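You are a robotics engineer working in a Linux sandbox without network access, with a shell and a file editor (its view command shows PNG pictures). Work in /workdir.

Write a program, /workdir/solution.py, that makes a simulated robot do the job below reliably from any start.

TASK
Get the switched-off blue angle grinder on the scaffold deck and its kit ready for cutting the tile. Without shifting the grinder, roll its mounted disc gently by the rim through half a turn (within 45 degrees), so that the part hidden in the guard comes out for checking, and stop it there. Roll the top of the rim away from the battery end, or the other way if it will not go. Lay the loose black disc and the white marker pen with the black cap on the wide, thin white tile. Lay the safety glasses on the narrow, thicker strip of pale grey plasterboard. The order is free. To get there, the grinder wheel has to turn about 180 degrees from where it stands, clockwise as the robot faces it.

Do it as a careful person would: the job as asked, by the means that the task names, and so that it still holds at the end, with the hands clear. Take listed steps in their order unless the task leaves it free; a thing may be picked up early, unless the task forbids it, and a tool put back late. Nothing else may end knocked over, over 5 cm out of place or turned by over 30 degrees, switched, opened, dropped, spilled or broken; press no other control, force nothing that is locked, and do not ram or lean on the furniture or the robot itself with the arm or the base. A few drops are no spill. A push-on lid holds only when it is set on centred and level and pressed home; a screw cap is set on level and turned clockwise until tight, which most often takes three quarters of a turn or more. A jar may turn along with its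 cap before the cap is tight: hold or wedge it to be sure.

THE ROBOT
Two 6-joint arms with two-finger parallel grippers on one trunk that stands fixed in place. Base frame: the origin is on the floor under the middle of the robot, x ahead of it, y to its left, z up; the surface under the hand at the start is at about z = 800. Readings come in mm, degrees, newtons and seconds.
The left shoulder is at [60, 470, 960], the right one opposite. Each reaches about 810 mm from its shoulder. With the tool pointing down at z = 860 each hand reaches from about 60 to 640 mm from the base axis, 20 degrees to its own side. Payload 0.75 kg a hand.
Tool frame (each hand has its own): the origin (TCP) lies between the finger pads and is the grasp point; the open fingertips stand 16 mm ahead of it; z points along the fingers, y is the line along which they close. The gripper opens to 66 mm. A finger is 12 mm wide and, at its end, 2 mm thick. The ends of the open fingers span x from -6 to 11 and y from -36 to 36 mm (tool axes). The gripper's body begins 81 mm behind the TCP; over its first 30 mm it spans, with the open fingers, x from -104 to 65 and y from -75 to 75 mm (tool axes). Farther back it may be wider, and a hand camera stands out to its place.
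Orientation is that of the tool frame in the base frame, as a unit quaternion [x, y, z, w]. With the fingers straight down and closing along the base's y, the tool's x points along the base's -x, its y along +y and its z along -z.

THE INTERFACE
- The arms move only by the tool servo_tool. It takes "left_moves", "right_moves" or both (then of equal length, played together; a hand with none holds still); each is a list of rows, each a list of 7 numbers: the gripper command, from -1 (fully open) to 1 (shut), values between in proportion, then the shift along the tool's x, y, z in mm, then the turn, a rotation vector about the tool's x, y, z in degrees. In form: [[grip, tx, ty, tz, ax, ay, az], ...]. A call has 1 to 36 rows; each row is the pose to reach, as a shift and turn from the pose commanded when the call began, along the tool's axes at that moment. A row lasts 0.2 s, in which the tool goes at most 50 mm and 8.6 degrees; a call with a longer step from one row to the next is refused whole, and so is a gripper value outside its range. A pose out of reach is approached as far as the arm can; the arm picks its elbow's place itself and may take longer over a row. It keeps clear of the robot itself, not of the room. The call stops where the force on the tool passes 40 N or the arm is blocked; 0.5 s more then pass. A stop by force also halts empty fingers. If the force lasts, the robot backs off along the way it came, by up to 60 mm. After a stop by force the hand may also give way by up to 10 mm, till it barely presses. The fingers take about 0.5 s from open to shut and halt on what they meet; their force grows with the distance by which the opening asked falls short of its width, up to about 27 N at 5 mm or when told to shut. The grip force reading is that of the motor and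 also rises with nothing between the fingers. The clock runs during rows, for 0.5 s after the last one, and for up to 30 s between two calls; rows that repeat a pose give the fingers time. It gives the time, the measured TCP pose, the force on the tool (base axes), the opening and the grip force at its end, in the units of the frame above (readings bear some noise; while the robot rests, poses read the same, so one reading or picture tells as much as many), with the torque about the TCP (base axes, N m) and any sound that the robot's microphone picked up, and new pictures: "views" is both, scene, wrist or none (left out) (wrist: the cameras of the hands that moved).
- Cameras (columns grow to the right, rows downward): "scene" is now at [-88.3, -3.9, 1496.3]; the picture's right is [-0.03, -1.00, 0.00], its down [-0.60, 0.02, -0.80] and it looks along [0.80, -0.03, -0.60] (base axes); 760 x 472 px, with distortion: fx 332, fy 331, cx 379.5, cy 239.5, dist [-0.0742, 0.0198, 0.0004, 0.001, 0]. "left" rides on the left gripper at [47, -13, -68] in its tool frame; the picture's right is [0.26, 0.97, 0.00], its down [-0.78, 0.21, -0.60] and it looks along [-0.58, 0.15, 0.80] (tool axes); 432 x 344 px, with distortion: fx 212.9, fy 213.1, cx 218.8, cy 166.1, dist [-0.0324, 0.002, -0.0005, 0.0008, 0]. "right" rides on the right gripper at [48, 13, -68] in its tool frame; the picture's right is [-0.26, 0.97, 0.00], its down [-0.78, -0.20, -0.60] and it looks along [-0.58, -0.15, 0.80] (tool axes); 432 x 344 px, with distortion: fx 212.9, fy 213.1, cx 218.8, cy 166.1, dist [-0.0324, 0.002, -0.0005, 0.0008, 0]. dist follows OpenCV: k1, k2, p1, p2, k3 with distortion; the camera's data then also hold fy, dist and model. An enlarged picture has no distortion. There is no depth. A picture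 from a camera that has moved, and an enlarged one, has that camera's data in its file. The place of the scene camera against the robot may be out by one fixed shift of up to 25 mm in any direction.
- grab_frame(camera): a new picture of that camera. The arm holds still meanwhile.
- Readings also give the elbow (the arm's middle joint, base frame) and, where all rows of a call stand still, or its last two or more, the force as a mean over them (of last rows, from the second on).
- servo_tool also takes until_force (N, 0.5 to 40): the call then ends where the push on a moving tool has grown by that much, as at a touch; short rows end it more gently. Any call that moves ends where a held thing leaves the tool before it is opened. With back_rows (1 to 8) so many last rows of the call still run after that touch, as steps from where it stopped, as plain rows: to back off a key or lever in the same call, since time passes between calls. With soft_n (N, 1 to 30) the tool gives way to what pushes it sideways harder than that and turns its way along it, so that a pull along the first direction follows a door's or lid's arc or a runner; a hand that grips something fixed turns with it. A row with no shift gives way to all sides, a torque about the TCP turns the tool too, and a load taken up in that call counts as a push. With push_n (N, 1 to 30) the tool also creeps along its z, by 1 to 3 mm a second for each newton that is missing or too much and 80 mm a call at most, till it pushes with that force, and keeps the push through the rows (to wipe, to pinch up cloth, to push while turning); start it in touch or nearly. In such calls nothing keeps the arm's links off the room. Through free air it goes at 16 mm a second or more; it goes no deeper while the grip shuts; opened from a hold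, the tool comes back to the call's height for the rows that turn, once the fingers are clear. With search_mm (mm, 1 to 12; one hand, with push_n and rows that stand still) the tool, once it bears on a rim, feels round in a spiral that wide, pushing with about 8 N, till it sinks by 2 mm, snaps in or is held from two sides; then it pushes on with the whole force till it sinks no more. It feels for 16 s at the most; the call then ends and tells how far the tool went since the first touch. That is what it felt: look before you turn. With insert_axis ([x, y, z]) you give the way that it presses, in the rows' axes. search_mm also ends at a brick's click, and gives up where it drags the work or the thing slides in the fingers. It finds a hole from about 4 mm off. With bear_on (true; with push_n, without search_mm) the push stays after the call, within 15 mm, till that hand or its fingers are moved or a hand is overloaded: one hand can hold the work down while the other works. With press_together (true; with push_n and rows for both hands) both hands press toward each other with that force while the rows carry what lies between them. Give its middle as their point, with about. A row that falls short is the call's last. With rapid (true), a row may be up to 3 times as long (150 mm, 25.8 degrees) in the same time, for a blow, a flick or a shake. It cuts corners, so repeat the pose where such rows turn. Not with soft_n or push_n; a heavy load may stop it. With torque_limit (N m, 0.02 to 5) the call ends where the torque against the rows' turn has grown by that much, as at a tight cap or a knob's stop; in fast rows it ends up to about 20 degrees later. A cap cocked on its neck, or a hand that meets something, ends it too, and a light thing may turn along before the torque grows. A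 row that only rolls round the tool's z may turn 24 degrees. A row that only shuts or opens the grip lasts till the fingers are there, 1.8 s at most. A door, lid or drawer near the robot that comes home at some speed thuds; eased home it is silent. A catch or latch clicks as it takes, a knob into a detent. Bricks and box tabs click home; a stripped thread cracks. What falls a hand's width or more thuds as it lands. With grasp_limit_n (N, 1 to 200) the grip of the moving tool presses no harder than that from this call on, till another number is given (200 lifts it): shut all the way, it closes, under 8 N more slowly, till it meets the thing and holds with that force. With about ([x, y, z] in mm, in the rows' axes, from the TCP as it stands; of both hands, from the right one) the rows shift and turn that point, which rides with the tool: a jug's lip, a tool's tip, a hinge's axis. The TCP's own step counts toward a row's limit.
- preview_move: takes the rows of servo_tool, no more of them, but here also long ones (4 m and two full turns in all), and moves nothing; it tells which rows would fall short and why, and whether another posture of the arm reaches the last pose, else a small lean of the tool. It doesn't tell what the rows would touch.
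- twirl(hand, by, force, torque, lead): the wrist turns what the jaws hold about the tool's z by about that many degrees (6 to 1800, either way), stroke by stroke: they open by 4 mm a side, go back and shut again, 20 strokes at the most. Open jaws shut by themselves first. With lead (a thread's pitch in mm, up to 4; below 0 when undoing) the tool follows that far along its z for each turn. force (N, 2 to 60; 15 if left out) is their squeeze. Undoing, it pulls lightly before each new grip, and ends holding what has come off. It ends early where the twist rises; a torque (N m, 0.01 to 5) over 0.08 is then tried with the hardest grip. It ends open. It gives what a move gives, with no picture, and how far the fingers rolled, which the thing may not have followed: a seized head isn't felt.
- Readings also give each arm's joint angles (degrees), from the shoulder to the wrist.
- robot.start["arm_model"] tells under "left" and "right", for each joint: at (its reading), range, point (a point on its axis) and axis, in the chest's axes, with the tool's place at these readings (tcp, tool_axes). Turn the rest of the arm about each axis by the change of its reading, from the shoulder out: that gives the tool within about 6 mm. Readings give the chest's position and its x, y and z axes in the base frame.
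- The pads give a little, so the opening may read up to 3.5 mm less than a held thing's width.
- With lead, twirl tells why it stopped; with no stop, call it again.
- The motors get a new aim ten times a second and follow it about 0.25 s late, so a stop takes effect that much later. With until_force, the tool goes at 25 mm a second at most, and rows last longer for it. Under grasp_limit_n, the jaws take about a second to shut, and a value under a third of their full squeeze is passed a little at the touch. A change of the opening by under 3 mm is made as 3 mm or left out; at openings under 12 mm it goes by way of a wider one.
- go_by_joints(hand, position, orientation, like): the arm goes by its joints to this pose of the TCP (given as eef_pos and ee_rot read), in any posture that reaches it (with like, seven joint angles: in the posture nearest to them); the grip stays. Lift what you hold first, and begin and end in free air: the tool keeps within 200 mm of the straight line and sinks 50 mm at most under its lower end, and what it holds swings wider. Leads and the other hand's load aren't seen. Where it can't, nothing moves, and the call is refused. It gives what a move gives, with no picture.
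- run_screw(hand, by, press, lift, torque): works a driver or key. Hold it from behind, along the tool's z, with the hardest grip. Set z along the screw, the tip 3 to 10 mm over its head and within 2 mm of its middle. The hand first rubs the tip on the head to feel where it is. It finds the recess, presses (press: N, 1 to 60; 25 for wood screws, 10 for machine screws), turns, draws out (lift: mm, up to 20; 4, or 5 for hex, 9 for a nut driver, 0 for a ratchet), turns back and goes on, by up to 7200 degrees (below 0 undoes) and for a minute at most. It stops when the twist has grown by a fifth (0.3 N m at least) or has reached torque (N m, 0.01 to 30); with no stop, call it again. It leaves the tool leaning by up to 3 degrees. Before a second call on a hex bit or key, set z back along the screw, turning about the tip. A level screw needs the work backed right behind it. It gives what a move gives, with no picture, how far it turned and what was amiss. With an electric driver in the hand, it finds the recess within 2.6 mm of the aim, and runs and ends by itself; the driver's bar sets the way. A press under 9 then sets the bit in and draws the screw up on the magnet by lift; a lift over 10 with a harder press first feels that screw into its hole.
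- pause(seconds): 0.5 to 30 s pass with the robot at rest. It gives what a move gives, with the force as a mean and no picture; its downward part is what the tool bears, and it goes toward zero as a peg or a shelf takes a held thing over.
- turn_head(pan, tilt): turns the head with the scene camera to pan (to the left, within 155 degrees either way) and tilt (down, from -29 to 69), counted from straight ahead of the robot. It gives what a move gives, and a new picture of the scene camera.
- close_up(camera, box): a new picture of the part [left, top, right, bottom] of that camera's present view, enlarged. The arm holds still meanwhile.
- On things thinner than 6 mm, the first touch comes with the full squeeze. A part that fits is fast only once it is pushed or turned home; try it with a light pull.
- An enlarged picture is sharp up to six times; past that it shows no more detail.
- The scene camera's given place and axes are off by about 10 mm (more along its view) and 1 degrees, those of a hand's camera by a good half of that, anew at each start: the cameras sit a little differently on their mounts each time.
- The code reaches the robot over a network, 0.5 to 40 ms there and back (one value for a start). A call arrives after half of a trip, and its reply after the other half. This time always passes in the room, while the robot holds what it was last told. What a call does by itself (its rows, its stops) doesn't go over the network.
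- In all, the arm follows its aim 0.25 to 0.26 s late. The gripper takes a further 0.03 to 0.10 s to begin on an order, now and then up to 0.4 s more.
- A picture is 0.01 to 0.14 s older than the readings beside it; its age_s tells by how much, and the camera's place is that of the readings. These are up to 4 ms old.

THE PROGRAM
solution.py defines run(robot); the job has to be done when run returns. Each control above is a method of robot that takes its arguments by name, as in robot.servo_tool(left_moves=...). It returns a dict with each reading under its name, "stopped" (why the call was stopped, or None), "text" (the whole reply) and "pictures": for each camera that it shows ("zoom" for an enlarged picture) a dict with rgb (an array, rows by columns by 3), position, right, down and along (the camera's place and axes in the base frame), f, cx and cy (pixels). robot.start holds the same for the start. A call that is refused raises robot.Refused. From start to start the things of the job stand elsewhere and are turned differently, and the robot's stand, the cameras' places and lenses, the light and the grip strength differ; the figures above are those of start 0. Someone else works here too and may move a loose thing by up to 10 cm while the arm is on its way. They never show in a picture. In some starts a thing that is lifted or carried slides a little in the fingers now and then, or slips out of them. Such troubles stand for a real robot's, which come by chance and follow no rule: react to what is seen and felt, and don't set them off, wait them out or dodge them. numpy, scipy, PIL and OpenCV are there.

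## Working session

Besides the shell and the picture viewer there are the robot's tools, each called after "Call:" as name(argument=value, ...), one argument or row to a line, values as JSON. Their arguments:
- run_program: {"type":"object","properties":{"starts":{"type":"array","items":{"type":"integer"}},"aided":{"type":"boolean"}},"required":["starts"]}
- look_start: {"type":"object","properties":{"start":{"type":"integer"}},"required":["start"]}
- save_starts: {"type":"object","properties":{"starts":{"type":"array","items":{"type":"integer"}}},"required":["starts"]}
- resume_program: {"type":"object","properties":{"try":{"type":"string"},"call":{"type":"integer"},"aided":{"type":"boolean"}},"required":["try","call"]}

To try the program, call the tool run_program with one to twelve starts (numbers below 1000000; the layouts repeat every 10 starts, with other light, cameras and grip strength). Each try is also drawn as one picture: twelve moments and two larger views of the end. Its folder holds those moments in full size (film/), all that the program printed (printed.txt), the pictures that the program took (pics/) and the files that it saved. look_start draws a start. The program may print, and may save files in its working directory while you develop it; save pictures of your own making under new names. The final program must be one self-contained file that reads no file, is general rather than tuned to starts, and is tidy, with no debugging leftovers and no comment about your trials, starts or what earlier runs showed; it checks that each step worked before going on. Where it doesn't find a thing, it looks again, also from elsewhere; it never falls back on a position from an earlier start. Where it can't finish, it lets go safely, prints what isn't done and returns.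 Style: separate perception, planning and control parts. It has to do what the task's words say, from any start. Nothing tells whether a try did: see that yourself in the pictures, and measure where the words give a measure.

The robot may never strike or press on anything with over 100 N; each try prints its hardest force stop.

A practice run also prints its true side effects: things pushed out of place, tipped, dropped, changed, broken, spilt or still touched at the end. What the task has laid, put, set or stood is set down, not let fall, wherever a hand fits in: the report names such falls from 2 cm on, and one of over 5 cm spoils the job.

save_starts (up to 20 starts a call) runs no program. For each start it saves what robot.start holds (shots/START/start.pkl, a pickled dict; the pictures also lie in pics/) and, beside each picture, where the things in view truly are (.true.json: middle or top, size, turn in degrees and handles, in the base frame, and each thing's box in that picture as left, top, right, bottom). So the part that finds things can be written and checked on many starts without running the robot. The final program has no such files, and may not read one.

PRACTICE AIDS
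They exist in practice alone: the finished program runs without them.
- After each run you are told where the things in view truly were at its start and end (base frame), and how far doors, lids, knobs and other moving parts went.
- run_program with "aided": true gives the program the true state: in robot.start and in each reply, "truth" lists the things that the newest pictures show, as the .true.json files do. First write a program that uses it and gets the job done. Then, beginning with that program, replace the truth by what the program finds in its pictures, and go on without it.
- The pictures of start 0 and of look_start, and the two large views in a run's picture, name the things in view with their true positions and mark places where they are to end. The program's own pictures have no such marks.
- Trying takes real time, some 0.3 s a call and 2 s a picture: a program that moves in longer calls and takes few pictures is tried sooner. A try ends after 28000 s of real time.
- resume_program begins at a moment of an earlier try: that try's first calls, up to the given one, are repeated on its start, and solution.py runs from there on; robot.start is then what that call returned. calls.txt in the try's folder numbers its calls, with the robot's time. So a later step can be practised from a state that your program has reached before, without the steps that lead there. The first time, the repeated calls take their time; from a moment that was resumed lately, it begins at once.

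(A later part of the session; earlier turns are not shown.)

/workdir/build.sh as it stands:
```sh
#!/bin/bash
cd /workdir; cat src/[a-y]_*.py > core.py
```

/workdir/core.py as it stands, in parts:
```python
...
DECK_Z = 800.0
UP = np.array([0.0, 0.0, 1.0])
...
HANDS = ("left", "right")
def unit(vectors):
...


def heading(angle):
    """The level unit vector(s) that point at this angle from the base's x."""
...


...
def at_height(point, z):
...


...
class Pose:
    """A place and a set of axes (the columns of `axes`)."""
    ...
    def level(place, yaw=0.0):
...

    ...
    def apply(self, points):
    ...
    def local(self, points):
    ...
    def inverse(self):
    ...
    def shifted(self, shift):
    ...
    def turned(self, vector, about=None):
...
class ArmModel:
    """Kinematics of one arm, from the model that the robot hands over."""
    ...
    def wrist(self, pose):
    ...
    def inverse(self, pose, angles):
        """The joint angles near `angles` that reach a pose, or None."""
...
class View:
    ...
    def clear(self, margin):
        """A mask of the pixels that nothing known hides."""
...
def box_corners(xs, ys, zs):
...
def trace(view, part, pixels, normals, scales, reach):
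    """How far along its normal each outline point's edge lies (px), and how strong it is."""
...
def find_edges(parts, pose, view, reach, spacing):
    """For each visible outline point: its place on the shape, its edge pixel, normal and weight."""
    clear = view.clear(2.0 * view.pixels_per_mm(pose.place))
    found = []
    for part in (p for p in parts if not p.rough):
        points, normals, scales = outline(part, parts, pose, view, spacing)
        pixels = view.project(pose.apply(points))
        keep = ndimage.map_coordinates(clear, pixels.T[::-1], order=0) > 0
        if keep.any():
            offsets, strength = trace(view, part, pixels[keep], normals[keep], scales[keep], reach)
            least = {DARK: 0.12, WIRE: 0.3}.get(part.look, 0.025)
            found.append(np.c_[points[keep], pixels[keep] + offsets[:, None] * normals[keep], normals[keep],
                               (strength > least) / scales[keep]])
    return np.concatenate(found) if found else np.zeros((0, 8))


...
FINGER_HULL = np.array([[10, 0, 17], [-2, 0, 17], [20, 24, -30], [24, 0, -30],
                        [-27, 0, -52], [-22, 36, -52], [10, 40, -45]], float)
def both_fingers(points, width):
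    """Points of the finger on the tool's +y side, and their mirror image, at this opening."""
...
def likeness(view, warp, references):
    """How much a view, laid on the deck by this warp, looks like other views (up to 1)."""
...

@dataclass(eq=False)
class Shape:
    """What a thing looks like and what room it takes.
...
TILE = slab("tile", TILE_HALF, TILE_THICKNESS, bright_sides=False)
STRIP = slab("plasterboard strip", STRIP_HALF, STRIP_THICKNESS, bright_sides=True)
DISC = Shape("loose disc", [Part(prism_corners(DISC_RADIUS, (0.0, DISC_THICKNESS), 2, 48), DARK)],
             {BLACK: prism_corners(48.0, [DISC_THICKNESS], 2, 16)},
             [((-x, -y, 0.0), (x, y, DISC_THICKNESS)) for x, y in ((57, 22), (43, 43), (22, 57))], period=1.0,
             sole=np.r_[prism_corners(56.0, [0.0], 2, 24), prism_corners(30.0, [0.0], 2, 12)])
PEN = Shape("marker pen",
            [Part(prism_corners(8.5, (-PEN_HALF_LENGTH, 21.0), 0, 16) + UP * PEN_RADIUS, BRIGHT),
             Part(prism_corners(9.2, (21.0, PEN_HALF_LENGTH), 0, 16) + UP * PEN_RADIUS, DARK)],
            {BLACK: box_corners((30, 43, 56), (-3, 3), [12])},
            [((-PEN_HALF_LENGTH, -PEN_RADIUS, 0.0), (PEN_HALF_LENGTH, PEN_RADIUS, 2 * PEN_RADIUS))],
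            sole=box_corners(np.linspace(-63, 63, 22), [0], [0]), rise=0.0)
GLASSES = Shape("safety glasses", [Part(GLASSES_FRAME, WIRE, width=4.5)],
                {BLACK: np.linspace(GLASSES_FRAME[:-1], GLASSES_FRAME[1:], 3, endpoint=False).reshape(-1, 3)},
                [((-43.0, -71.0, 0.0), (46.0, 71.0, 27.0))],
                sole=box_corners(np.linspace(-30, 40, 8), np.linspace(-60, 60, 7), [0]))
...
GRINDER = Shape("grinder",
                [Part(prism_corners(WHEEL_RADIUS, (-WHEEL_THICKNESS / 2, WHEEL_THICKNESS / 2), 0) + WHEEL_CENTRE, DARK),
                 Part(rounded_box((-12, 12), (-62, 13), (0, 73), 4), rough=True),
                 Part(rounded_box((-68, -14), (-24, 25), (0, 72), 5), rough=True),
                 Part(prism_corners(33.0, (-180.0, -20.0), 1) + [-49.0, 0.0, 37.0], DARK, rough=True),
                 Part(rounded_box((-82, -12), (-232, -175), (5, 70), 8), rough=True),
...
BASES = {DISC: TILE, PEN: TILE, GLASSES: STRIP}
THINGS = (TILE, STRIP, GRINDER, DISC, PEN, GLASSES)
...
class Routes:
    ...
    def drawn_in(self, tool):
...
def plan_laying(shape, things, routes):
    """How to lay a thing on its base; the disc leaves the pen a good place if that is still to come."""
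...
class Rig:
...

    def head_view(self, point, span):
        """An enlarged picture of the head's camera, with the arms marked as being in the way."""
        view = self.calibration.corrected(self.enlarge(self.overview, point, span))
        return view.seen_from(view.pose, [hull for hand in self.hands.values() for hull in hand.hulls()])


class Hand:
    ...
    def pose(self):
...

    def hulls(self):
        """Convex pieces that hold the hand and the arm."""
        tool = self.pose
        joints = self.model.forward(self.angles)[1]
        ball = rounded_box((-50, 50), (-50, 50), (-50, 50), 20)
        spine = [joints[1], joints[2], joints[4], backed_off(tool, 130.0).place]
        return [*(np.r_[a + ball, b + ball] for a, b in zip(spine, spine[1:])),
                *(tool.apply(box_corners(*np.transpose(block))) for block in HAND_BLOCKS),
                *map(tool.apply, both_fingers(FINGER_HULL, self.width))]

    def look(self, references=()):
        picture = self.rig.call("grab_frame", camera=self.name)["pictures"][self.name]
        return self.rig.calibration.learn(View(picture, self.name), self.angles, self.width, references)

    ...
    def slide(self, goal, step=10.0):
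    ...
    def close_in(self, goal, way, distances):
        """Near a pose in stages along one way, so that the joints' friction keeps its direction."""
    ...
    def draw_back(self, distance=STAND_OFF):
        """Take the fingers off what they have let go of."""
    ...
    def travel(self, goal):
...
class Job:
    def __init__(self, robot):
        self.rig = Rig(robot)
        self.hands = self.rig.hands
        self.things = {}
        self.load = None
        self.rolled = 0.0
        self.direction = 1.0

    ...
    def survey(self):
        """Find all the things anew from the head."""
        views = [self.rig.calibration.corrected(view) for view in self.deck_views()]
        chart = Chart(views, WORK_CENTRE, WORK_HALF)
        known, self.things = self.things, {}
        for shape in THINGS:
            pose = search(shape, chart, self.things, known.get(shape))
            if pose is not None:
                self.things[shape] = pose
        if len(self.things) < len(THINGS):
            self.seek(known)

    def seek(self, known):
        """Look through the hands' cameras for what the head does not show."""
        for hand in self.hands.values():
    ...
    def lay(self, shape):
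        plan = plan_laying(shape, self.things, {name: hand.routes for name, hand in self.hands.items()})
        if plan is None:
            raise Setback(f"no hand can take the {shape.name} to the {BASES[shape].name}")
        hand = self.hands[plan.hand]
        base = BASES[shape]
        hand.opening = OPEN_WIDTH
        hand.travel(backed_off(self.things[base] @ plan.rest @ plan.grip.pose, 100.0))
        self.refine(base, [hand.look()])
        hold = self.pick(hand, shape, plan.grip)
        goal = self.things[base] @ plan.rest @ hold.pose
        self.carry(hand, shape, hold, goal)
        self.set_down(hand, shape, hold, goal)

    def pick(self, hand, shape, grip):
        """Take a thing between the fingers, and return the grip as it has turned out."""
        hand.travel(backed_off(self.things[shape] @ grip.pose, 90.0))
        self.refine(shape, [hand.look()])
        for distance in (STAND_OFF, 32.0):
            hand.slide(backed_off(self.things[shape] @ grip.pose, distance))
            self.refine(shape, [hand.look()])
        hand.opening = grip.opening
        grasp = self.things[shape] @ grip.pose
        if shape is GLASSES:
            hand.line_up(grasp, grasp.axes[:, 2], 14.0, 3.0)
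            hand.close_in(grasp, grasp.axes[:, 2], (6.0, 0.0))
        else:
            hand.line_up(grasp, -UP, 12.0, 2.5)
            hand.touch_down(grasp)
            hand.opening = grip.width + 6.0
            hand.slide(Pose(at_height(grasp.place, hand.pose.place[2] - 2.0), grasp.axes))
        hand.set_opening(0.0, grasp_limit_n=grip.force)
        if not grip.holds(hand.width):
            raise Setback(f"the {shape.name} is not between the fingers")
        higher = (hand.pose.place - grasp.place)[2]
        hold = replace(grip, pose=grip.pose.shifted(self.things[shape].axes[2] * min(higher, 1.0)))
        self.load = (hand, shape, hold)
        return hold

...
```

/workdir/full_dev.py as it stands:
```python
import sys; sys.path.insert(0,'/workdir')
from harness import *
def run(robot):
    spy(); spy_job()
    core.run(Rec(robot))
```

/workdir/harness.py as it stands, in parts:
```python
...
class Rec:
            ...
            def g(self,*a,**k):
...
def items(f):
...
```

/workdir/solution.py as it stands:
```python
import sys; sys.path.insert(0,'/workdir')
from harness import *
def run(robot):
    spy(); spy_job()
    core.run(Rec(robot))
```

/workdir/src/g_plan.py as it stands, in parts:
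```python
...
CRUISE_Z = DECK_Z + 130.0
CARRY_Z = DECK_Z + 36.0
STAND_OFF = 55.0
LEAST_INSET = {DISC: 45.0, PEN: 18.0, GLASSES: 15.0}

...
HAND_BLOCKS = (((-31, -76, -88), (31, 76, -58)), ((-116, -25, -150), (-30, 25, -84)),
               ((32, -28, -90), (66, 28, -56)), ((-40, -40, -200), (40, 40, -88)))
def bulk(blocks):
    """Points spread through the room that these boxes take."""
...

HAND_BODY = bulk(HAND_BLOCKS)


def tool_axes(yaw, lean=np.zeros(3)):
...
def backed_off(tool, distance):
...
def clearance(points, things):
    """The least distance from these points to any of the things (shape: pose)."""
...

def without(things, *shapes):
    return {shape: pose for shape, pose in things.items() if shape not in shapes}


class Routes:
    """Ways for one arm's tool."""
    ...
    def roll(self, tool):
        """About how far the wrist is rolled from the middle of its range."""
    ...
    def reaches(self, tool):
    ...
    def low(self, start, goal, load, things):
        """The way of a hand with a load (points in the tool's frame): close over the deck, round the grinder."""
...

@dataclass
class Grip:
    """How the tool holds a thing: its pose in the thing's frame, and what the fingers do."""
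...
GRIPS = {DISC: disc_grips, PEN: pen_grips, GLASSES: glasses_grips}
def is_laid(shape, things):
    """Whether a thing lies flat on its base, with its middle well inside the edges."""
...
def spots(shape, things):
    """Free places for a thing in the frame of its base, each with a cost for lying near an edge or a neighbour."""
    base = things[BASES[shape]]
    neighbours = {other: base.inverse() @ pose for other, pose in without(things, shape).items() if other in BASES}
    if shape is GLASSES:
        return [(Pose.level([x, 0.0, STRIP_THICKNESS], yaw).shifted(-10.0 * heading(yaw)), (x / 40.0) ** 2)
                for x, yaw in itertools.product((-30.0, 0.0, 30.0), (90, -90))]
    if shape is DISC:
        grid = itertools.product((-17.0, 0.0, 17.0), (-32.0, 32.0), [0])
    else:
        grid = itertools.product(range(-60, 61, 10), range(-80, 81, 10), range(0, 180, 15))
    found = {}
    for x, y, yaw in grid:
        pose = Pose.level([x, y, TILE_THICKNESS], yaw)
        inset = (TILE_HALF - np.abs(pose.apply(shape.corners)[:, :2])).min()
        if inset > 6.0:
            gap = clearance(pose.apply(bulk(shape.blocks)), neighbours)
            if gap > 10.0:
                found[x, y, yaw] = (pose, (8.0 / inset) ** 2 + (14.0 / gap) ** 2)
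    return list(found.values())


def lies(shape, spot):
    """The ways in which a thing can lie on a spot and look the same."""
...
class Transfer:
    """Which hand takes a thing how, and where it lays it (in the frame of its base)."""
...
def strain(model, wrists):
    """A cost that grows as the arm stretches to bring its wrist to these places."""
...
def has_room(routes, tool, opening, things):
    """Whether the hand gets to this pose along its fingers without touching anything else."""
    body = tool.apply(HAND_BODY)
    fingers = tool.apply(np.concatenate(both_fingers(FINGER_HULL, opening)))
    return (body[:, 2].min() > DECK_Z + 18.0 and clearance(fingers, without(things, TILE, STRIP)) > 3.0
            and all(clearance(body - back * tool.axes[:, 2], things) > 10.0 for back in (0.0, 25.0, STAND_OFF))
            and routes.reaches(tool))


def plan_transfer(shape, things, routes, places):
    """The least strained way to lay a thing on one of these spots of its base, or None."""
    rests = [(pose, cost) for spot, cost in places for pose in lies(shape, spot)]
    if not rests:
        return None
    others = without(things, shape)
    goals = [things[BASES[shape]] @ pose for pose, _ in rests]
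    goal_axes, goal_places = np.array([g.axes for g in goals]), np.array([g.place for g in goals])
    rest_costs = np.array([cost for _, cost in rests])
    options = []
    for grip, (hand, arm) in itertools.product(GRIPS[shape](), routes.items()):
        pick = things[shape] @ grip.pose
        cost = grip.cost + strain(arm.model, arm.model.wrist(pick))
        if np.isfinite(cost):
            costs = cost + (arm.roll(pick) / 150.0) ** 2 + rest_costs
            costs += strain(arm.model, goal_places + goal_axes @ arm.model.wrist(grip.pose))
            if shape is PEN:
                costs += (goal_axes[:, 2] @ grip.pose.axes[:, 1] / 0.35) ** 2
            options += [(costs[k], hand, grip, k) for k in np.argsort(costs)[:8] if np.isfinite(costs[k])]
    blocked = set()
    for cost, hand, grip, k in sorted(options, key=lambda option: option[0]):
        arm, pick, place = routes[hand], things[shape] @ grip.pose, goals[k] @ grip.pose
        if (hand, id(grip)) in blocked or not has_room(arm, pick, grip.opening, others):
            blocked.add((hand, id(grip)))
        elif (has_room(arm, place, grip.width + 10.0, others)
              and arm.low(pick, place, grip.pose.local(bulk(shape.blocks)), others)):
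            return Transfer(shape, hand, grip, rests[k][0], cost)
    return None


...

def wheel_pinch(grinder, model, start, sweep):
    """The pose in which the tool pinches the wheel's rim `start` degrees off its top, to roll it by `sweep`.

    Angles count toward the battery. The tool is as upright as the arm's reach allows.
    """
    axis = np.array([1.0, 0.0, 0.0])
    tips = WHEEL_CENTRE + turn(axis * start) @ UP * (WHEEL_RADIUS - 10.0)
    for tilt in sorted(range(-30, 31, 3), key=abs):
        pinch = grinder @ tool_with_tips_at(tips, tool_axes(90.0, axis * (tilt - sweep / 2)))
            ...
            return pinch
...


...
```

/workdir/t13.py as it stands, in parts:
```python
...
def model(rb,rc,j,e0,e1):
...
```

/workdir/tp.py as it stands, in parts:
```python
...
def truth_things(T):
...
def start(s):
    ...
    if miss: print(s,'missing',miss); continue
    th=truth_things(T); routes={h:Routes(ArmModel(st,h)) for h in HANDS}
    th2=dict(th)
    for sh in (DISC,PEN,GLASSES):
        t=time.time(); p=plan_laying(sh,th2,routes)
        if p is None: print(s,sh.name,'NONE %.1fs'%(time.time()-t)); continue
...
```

```bash
cd /workdir; export OMP_NUM_THREADS=1; cp -r src tmp/src_v1; python3 - <<'E'
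import re
p='src/g_plan.py'; s=open(p).read()
s=s.replace('''STAND_OFF = 55.0
''','')
s=s.replace('''def without(things, *shapes):''','''def stand_off(tool, distance, things):
    """A pose this far back along the fingers, and higher up if the hand needs that to keep clear."""
    tool = backed_off(tool, distance)
    while clearance(tool.apply(HAND_BODY), things) < 16.0:
        tool = tool.shifted(3.0 * UP)
    return tool


def way_out(tool):
    """The way in which open fingers come off a thing."""
    return unit(UP - 2.0 * tool.axes[:, 2])


def without(things, *shapes):''')
s=s.replace('''    """Whether the hand gets to this pose along its fingers without touching anything else."""
    body = tool.apply(HAND_BODY)
    fingers = tool.apply(np.concatenate(both_fingers(FINGER_HULL, opening)))
    return (body[:, 2].min() > DECK_Z + 18.0 and clearance(fingers, without(things, TILE, STRIP)) > 3.0
            and all(clearance(body - back * tool.axes[:, 2], things) > 10.0 for back in (0.0, 25.0, STAND_OFF))
            and routes.reaches(tool))
''','''    """Whether the hand gets to this pose and away again without touching anything else."""
    body = tool.apply(HAND_BODY)
    if body[:, 2].min() < DECK_Z + 18.0 or clearance(np.r_[body, body + 22.0 * way_out(tool)], things) < 10.0:
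        return False
    fingers = tool.apply(np.concatenate(both_fingers(FINGER_HULL, opening)))
    return clearance(fingers, without(things, TILE, STRIP)) > 3.0 and routes.reaches(tool)
''')
a=s.index('def plan_transfer'); b=s.index('def wheel_pinch')
s=s[:a]+'''def likeness(a, b):
    """Near 1 for two poses of the tool that are much the same, near 0 for different ones."""
    swing = 3.0 - np.trace(a.axes.T @ b.axes)
    return np.exp(-(np.linalg.norm(a.place - b.place) / 40.0) ** 2 - swing / 0.15)


class Planner:
    """Chooses the hand, the grip and the place for a thing.

    `tried` holds the poses in which the tool has already gone for something, so that a
    second try differs from the first. `vacated` holds places where things have lain.
    """

    def __init__(self, routes):
        self.routes = routes
        self.tried = []
        self.vacated = []

    def transfer(self, shape, things, places):
        """The least strained way to lay a thing on one of these spots, or None."""
        rests = [(pose, cost) for spot, cost in places for pose in lies(shape, spot)]
        if not rests:
            return None
        others = without(things, shape)
        goals = [things[BASES[shape]] @ pose for pose, _ in rests]
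        goal_axes, goal_places = np.array([g.axes for g in goals]), np.array([g.place for g in goals])
        rest_costs = np.array([cost for _, cost in rests])
        options = []
        for grip, (hand, arm) in itertools.product(GRIPS[shape](), self.routes.items()):
            pick = things[shape] @ grip.pose
            cost = grip.cost + strain(arm.model, arm.model.wrist(pick))
            if np.isfinite(cost):
                cost += (arm.roll(pick) / 150.0) ** 2 + sum(2.0 * likeness(pick, tool) for tool in self.tried)
                costs = cost + rest_costs + strain(arm.model, goal_places + goal_axes @ arm.model.wrist(grip.pose))
                if shape is PEN:
                    costs += (goal_axes[:, 2] @ grip.pose.axes[:, 1] / 0.35) ** 2
                body_heights = goal_places[:, 2] + (goal_axes[:, 2] @ grip.pose.apply(HAND_CORNERS).T).min(1)
                costs[body_heights < LOWEST_BODY_Z] = np.inf
                options += [(costs[k], hand, grip, k) for k in np.argsort(costs)[:40] if np.isfinite(costs[k])]
        can_pick = {}
        for cost, hand, grip, k in sorted(options, key=lambda option: option[0]):
            arm, pick, place = self.routes[hand], things[shape] @ grip.pose, goals[k] @ grip.pose
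            if (hand, grip) not in can_pick:
                can_pick[hand, grip] = has_room(arm, pick, grip.opening, others)
            if (can_pick[hand, grip] and has_room(arm, place, grip.width + 10.0, others)
                    and arm.low(pick, place, grip.pose.local(bulk(shape.blocks)), others)):
                return Transfer(shape, hand, grip, rests[k][0], cost)
        return None

    def direct(self, shape, things):
        """How to lay a thing on its base; the disc leaves the pen a good place if that is still to come."""
        if shape is not DISC or PEN not in things or is_laid(PEN, things):
            return self.transfer(shape, things, spots(shape, things))
        plans = []
        for spot in spots(DISC, things):
            plan = self.transfer(DISC, things, [spot])
            if plan:
                after = self.direct(PEN, {**things, DISC: things[TILE] @ plan.rest})
                plans.append((plan.cost + (after.cost if after else 100.0), plan))
        return min(plans, key=lambda entry: entry[0])[1] if plans else None

    def relay(self, shape, things):
        """How to bring a thing to a free place on the deck from which it can be laid on its base."""
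        places = []
        for place, yaw in itertools.product(self.vacated, range(0, 180, 30)):
            moved = {**things, shape: Pose.level(at_height(place, DECK_Z), yaw)}
            if clearance(moved[shape].apply(bulk(shape.blocks)), without(things, shape)) > 12.0:
                onward = self.transfer(shape, moved, spots(shape, moved))
                if onward:
                    places.append((things[BASES[shape]].inverse() @ moved[shape], onward.cost))
        return self.transfer(shape, things, places)

    def plan(self, shape, things):
        return self.direct(shape, things) or self.relay(shape, things)


'''+s[b:]
s=s.replace('''HAND_BODY = bulk(HAND_BLOCKS)
''','''HAND_BODY = bulk(HAND_BLOCKS)
HAND_CORNERS = np.concatenate([box_corners(*np.transpose(block)) for block in HAND_BLOCKS])
''')
s=s.replace("body[:, 2].min() < DECK_Z + 18.0","body[:, 2].min() < LOWEST_BODY_Z")
s=s.replace("CARRY_Z = DECK_Z + 36.0\n","CARRY_Z = DECK_Z + 36.0\nLOWEST_BODY_Z = DECK_Z + 18.0\n")
s=s.replace("@dataclass\nclass Grip","@dataclass(eq=False)\nclass Grip")
s=s.replace('''                found[x, y, yaw] = (pose, (8.0 / inset) ** 2 + (14.0 / gap) ** 2)
    return list(found.values())''','''                could_roll_off = shape is PEN and base.apply(pose.place)[0] < base.place[0] - 40.0
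                found.append((pose, (8.0 / inset) ** 2 + (14.0 / gap) ** 2 + 0.7 * could_roll_off))
    return found''').replace("    found = {}\n    for x, y, yaw in grid","    found = []\n    for x, y, yaw in grid")
open(p,'w').write(s)
E
./build.sh
cat > tc.py <<'E'
from tp import *
rng=np.random.default_rng(int(sys.argv[2]) if len(sys.argv)>2 else 0)
shape={'d':DISC,'p':PEN,'g':GLASSES}[sys.argv[1]]
tot=0;bad=0;costs=[]
for s in range(10):
    st,T=start(s); th=truth_things(T); P=Planner({h:Routes(ArmModel(st,h)) for h in HANDS}); P.vacated=[th[k].place for k in BASES]
    front=th[GRINDER].place[0]-150
    if shape is not DISC:
        p=P.plan(DISC,th); th[DISC]=th[TILE]@p.rest
    out=[]; t0=time.time()
    for k in range(14):
        while True:
            d=rng.uniform(50,100)*heading(rng.uniform(0,360)); pose=th[shape].shifted(d).turned(UP*rng.uniform(-10,10))
            pts=pose.apply(bulk(shape.blocks))
            if clearance(pts,without(th,shape))>8 and pose.place[0]>front+30: break
        t2={**th,shape:pose}
        p=P.transfer(shape,t2,spots(shape,t2)); tot+=1
        if p is None:
            p=P.relay(shape,t2)
            if p is None: bad+=1
            out.append('%s%s'%('NONE' if p is None else 'relay%.0f'%p.cost,np.r_[pose.place[:2],pose.yaw].round().astype(int)))
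        else: costs.append(p.cost)
    print(s,th[shape].place[:2],' '.join(out),'%.0fs'%(time.time()-t0),flush=True)
print(bad,'of',tot,np.percentile(costs,[50,75,90]))
E
sed -i 's/routes={h:Routes(ArmModel(st,h)) for h in HANDS}$/routes={h:Routes(ArmModel(st,h)) for h in HANDS}; P=Planner(routes)/; s/plan_laying(sh,th2,routes)/P.plan(sh,th2)/' tp.py
(timeout 550 python3 tp.py 0 1 2 3 4 5 6 7 8 9 > tmp/tp.txt &) ; timeout 550 python3 tc.py p; cat tmp/tp.txt
```

```text
Traceback (most recent call last):
Traceback (most recent call last):
  File "/workdir/tp.py", line 1, in <module>
    from harness import *
  File "/workdir/harness.py", line 2, in <module>
    import pickle, time, json, core
  File "/workdir/core.py", line 1350, in <module>
    class Hand:
  File "/workdir/tc.py", line 1, in <module>
    from tp import *
  File "/workdir/core.py", line 1481, in Hand
    def draw_back(self, distance=STAND_OFF):
                                 ^^^^^^^^^
  File "/workdir/tp.py", line 1, in <module>
    from harness import *
  File "/workdir/harness.py", line 2, in <module>
    import pickle, time, json, core
  File "/workdir/core.py", line 1350, in <module>
    class Hand:
  File "/workdir/core.py", line 1481, in Hand
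    def draw_back(self, distance=STAND_OFF):
                                 ^^^^^^^^^
NameError: name 'STAND_OFF' is not defined
NameError: name 'STAND_OFF' is not defined
```

```bash
cd /workdir; export OMP_NUM_THREADS=1; python3 - <<'E'
p='src/h_control.py'; s=open(p).read()
a=s.index('\n    def head_view'); b=s.index('\n\nclass Hand')
s=s[:a]+s[b:]
a=s.index('    def hulls(self)'); b=s.index('    def look(')
s=s[:a]+s[b:]
s=s.replace('''    def draw_back(self, distance=STAND_OFF):
        """Take the fingers off what they have let go of."""
        start = self.pose
        way = unit(UP - 2.0 * start.axes[:, 2])
        self.close_in(start, -way, (6.0, 22.0))
        self.slide(self.routes.drawn_in(start.shifted(distance * way)))
''','''    def draw_back(self):
        """Take the fingers off what they have let go of."""
        start = self.pose
        self.close_in(start, -way_out(start), (6.0, 22.0))
        self.slide(self.routes.drawn_in(start.shifted(22.0 * way_out(start) + 30.0 * UP)))
''')
open(p,'w').write(s)
p='src/i_job.py'; s=open(p).read()
s=s.replace('''        self.things = {}
        self.load = None
''','''        self.planner = Planner({name: hand.routes for name, hand in self.hands.items()})
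        self.things = {}
        self.load = None
''')
s=s.replace("plan = plan_laying(shape, self.things, {name: hand.routes for name, hand in self.hands.items()})","plan = self.planner.plan(shape, self.things)")
s=s.replace("hand.travel(backed_off(self.things[base] @ plan.rest @ plan.grip.pose, 100.0))","hand.travel(stand_off(self.things[base] @ plan.rest @ plan.grip.pose, 100.0, self.things))")
s=s.replace("hand.travel(backed_off(self.things[shape] @ grip.pose, 90.0))","hand.travel(stand_off(self.things[shape] @ grip.pose, 90.0, self.things))")
s=s.replace('''        for distance in (STAND_OFF, 32.0):
            hand.slide(backed_off(self.things[shape] @ grip.pose, distance))''','''        for distance in (55.0, 32.0):
            hand.slide(stand_off(self.things[shape] @ grip.pose, distance, self.things))''')
s=s.replace('''        grasp = self.things[shape] @ grip.pose
        if shape is GLASSES:''','''        grasp = self.things[shape] @ grip.pose
        self.planner.tried.append(grasp)
        if shape is GLASSES:''')
s=s.replace('''        if len(self.things) < len(THINGS):
            self.seek(known)
''','''        if len(self.things) < len(THINGS):
            self.seek(known)
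        if not known:
            self.planner.vacated = [pose.place for shape, pose in self.things.items() if shape in BASES]
''')
open(p,'w').write(s)
E
./build.sh; grep -n "seen_from\|hulls\|blockers" core.py
(timeout 550 python3 tp.py 0 1 2 3 4 5 6 7 8 9 > tmp/tp.txt &) ; timeout 550 python3 tc.py p; cat tmp/tp.txt
```

```text
177:    def seen_from(self, pose, screens=()):
575:        view = views[0].seen_from(mount)
587:            return view.seen_from(pose)
589:        return view.seen_from(pose, [tool.apply(hull) for hull in both_fingers(FINGER_HULL, width)])
0 [ 646. -134.] NONE[ 737 -115   41] relay3[660 -40  38] 18s
1 [ 544. -171.]  9s
2 [560. -66.]  7s
3 [626. -63.] relay2[ 685 -101 -164] NONE[ 694    7 -148] relay3[ 700  -74 -149] relay3[ 713 -107 -150] relay2[ 685 -100 -154] NONE[ 691  -23 -145] NONE[ 705  -60 -150] NONE[ 700  -18 -157] 58s
4 [ 636. -109.]  6s
5 [ 647. -111.] relay6[588 -77  38] relay5[601 -80  27] NONE[565 -69  47] NONE[712 -67  35] relay4[ 565 -158   28] 38s
6 [574.  23.] NONE[652  29  47] NONE[644  20  51] NONE[649  66  40] 24s
7 [ 595. -166.]  6s
8 [593. -16.] relay7[572 -74  25] NONE[652 -27  24] NONE[534 -66  23] 24s
9 [619. -55.] NONE[707 -89 147] NONE[676 -50 151] 18s
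14 of 140 [2.  3.3 5.8]
0 loose  r cost 0.6 [ 585. -358.  816.] yaw   15 lean  0 ytilt   0 slack  66 -> [360. -18. 823.] yaw  -93 lean  0 ytilt   0 slack  59 [ 0. 32.] -165 3.9s
0 marker r cost 1.3 [ 645. -135.  819.] yaw   36 lean 29 ytilt   0 slack  29 -> [496. -22. 826.] yaw   87 lean 29 ytilt   0 slack  50 [  0. -70.] 0 0.4s
0 safety l cost 1.0 [384. 330. 828.] yaw  -90 lean 40 ytilt  39 slack 365 -> [683. 131. 844.] yaw -115 lean 40 ytilt  39 slack  23 [ -0. -10.] 90 0.0s
1 loose  r cost 0.6 [ 535. -358.  816.] yaw   15 lean  0 ytilt   0 slack 115 -> [315.   1. 823.] yaw  -83 lean  0 ytilt   0 slack  66 [-17.  32.] 180 4.8s
1 marker r cost 1.4 [ 544. -170.  819.] yaw   79 lean 19 ytilt   0 slack  78 -> [424.  59. 826.] yaw  114 lean 24 ytilt -14 slack  39 [  0. -62.] 180 0.6s
1 safety l cost 0.1 [413. 278. 828.] yaw   -2 lean 35 ytilt  35 slack 141 -> [620. 111. 844.] yaw -126 lean 35 ytilt  35 slack  52 [ -0. -10.] 90 0.0s
2 loose  r cost 0.7 [ 535. -308.  816.] yaw   15 lean  0 ytilt   0 slack 101 -> [323.  36. 823.] yaw  -29 lean  0 ytilt   0 slack  32 [-17.  32.] -120 3.6s
2 marker l cost 2.5 [537. -49. 819.] yaw  -35 lean 40 ytilt   0 slack  25 -> [422. 138. 826.] yaw  -74 lean 40 ytilt   0 slack 218 [  0. -70.] 180 0.4s
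2 safety l cost 0.0 [385. 364. 828.] yaw  -55 lean 35 ytilt  34 slack 317 -> [633. 181. 844.] yaw -115 lean 35 ytilt  34 slack  76 [ -0. -10.] 90 0.0s
3 loose  r cost 0.6 [ 585. -358.  816.] yaw   15 lean  0 ytilt   0 slack  66 -> [409. -37. 823.] yaw   80 lean  0 ytilt   0 slack  45 [ 0. 32.] 0 3.3s
3 marker r cost 1.9 [623. -64. 819.] yaw   24 lean 40 ytilt   0 slack  37 -> [479. -29. 826.] yaw   91 lean 41 ytilt  10 slack  50 [  0. -68.] 180 0.3s
3 safety l cost 0.8 [464. 237. 828.] yaw  -38 lean 40 ytilt -39 slack 103 -> [686. 138. 844.] yaw   64 lean 40 ytilt -39 slack  23 [ -0. -10.] 90 0.0s
4 loose  r cost 0.6 [ 517. -344.  816.] yaw   14 lean  0 ytilt   0 slack 127 -> [355.   2. 823.] yaw  163 lean  0 ytilt   0 slack  45 [-17.  32.] 180 3.0s
4 marker r cost 1.3 [ 634. -110.  819.] yaw   18 lean 35 ytilt   0 slack  38 -> [379. -70. 826.] yaw   -2 lean 35 ytilt   0 slack 151 [  0. -70.] 180 0.4s
4 safety l cost 0.2 [387. 272. 828.] yaw  -74 lean 40 ytilt  39 slack 297 -> [633.  81. 844.] yaw -115 lean 40 ytilt  39 slack  38 [ -0. -10.] 90 0.0s
5 loose  r cost 3.7 [ 581. -309.  818.] yaw   15 lean 19 ytilt   0 slack 126 -> [401.  69. 825.] yaw   35 lean 19 ytilt   0 slack  27 [ 17. -32.] 135 6.3s
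5 marker r cost 3.0 [ 625. -129.  820.] yaw   35 lean 35 ytilt   5 slack  56 -> [464.  94. 827.] yaw   84 lean 37 ytilt -14 slack  32 [ 1. 63.] 165 0.4s
5 safety l cost 0.2 [427. 336. 828.] yaw  -49 lean 40 ytilt  39 slack 259 -> [683. 181. 844.] yaw -115 lean 40 ytilt  39 slack  46 [ -0. -10.] 90 0.0s
6 loose  r cost 2.9 [ 554. -216.  816.] yaw  -60 lean 14 ytilt   0 slack  43 -> [337.  89. 823.] yaw -140 lean 15 ytilt   0 slack  26 [ 17. -32.] 45 9.5s
6 marker r cost 2.5 [572.  21. 819.] yaw   43 lean 40 ytilt   0 slack  25 -> [422. 124. 826.] yaw   88 lean 41 ytilt  -9 slack  36 [ 0. 72.] 180 0.3s
6 safety l cost 0.1 [358. 321. 828.] yaw  -47 lean 35 ytilt -34 slack 215 -> [637. 238. 844.] yaw   64 lean 35 ytilt -34 slack  96 [ -0. -10.] 90 0.0s
7 loose  r cost 0.6 [ 535. -358.  816.] yaw   15 lean  0 ytilt   0 slack 115 -> [355.   3. 823.] yaw   -3 lean  0 ytilt   0 slack  45 [ 0. 32.] 0 4.0s
7 marker r cost 0.5 [ 596. -166.  819.] yaw   14 lean 14 ytilt   0 slack  36 -> [371. -64. 826.] yaw -169 lean 14 ytilt   0 slack  51 [  0. -70.] 180 0.5s
7 safety l cost 0.0 [344. 292. 828.] yaw  -51 lean 35 ytilt  34 slack 288 -> [633. 131. 844.] yaw -115 lean 35 ytilt  34 slack  51 [ -0. -10.] 90 0.0s
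8 loose  r cost 2.3 [ 582. -309.  818.] yaw   14 lean 14 ytilt   0 slack 108 -> [413.  31. 825.] yaw   21 lean 14 ytilt   0 slack  32 [-17. -32.] 30 13.2s
8 marker r cost 4.2 [566. -24. 821.] yaw   24 lean 36 ytilt -10 slack  24 -> [476.  53. 828.] yaw   99 lean 36 ytilt -10 slack  35 [ 60. -20.] 90 0.4s
8 safety l cost 0.2 [400. 315. 828.] yaw  -66 lean 40 ytilt  39 slack 302 -> [683. 181. 844.] yaw -115 lean 40 ytilt  39 slack  46 [ -0. -10.] 90 0.0s
9 loose  r cost 0.8 [ 535. -308.  816.] yaw   14 lean  4 ytilt   0 slack  83 -> [307.  52. 823.] yaw  -60 lean  5 ytilt   0 slack  34 [ 17. -32.] 60 3.5s
9 marker r cost 5.1 [585. -43. 821.] yaw  -32 lean 31 ytilt  25 slack  27 -> [427.  28. 829.] yaw   74 lean 20 ytilt   0 slack  46 [ 0. 74.] 0 0.3s
9 safety l cost 0.0 [396. 297. 828.] yaw  -47 lean 35 ytilt  35 slack 250 -> [620. 161. 844.] yaw -126 lean 35 ytilt  35 slack  76 [ -0. -10.] 90 0.0s
```

```bash
cd /workdir; cp full_dev.py solution.py; sed -n 160,200p core.py; sed -n 560,600p core.py
```

```text
# Perception: cameras and their calibration
# =============================================================================

class View:
    """A picture together with the camera that took it."""

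    def __init__(self, picture, camera):
        self.camera = camera
        self.rgb = np.asarray(picture["rgb"])
        axes = nearest_rotation([picture["right"], picture["down"], picture["along"]]).T
        self.pose = Pose(np.array(picture["position"], float), axes)
        self.focal = np.array([picture["f"], picture.get("fy", picture["f"])], float)
        self.centre = np.array([picture["cx"], picture["cy"]], float)
        self.lens = np.array(picture.get("dist", np.zeros(5)), float)
        self.size = np.array(self.rgb.shape[1::-1])
        self.screens = []

    def seen_from(self, pose, screens=()):
        """The same picture with another camera pose; `screens` are convex things in the way."""
        view = copy.copy(self)
        view.pose, view.screens = pose, list(screens)
        return view

    def clear(self, margin):
        """A mask of the pixels that nothing known hides."""
        mask = np.ones(self.rgb.shape[:2], np.uint8)
        for corners in self.screens:
            hull = np.round(cv2.convexHull(self.project(corners).astype(np.float32))).astype(np.int32)
            cv2.fillConvexPoly(mask, hull, 0)
            cv2.polylines(mask, [hull], True, 0, 1 + 2 * int(margin))
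        mask[[0, 1, -2, -1]] = mask[:, [0, 1, -2, -1]] = 0
        return mask

    def _distort(self, xy):
        k1, k2, p1, p2 = self.lens[:4]
        x, y = xy[..., 0], xy[..., 1]
        r2 = x * x + y * y
        gain = 1 + k1 * r2 + k2 * r2 * r2
        return np.stack([x * gain + 2 * p1 * x * y + p2 * (r2 + 2 * x * x),
                         y * gain + 2 * p2 * x * y + p1 * (r2 + 2 * y * y)], -1)

        """
        seen = self.corrected(view, angles, width)
        pixels = find_holes(seen)
        if len(pixels) < 3:
            return seen
        effects = None if angles is None else self.joint_effects(view.camera, angles)
        numbers = self._match(seen, seen.on_plane(pixels, HOLE_Z)[:, :2], references)
        sighting = Sighting(view, effects, view.slopes(pixels), numbers)
        self.sightings.append(sighting)
        self._adjust()
        return self._placed(view, self._camera(view, effects, sighting.jitter)[0], width)

    def learn_fingers(self, hand, views):
        """Pin a hand camera's seat to the open fingers, which stand still in all its pictures."""
        mount = self.mounts[hand] @ self.seat(hand)
        view = views[0].seen_from(mount)
        view.rgb = np.median([v.rgb for v in views], 0).astype(np.uint8)
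        parts = [Part(points - FINGER_END, DARK, border=True) for points in both_fingers(FINGER_OUTLINE, OPEN_WIDTH)]
        fit = fit_shape(parts, Pose.level(FINGER_END), [view], np.r_[[0.2] * 3, [6.0] * 3],
                        (8.0, 5.0, 3.0, 1.5, 1.0), spacing=1.5)
        if fit.support > 0.8:
            self.finger_ends[hand] = mount.local(fit.pose.place)
            self._adjust()
        return fit

    def _placed(self, view, pose, width):
        if view.camera == "scene":
            return view.seen_from(pose)
        tool = pose @ self.lookout(view.camera).inverse()
        return view.seen_from(pose, [tool.apply(hull) for hull in both_fingers(FINGER_HULL, width)])

    def _camera(self, view, effects, jitter=np.zeros(6)):
        """The true pose of a view's camera, and its derivative by the unknowns."""
        read = view.pose
        pose = read @ self.seat(view.camera)
        slope = np.kron(np.eye(2), read.axes)
        if effects is not None:
            pivot, moves = effects
            error = moves @ self.values[self.slots[view.camera]][6:]
            pose = pose.turned(error[:3], pivot).shifted(error[3:])
            swing = np.radians(np.cross(moves[:3].T, read.place - pivot).T)
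```

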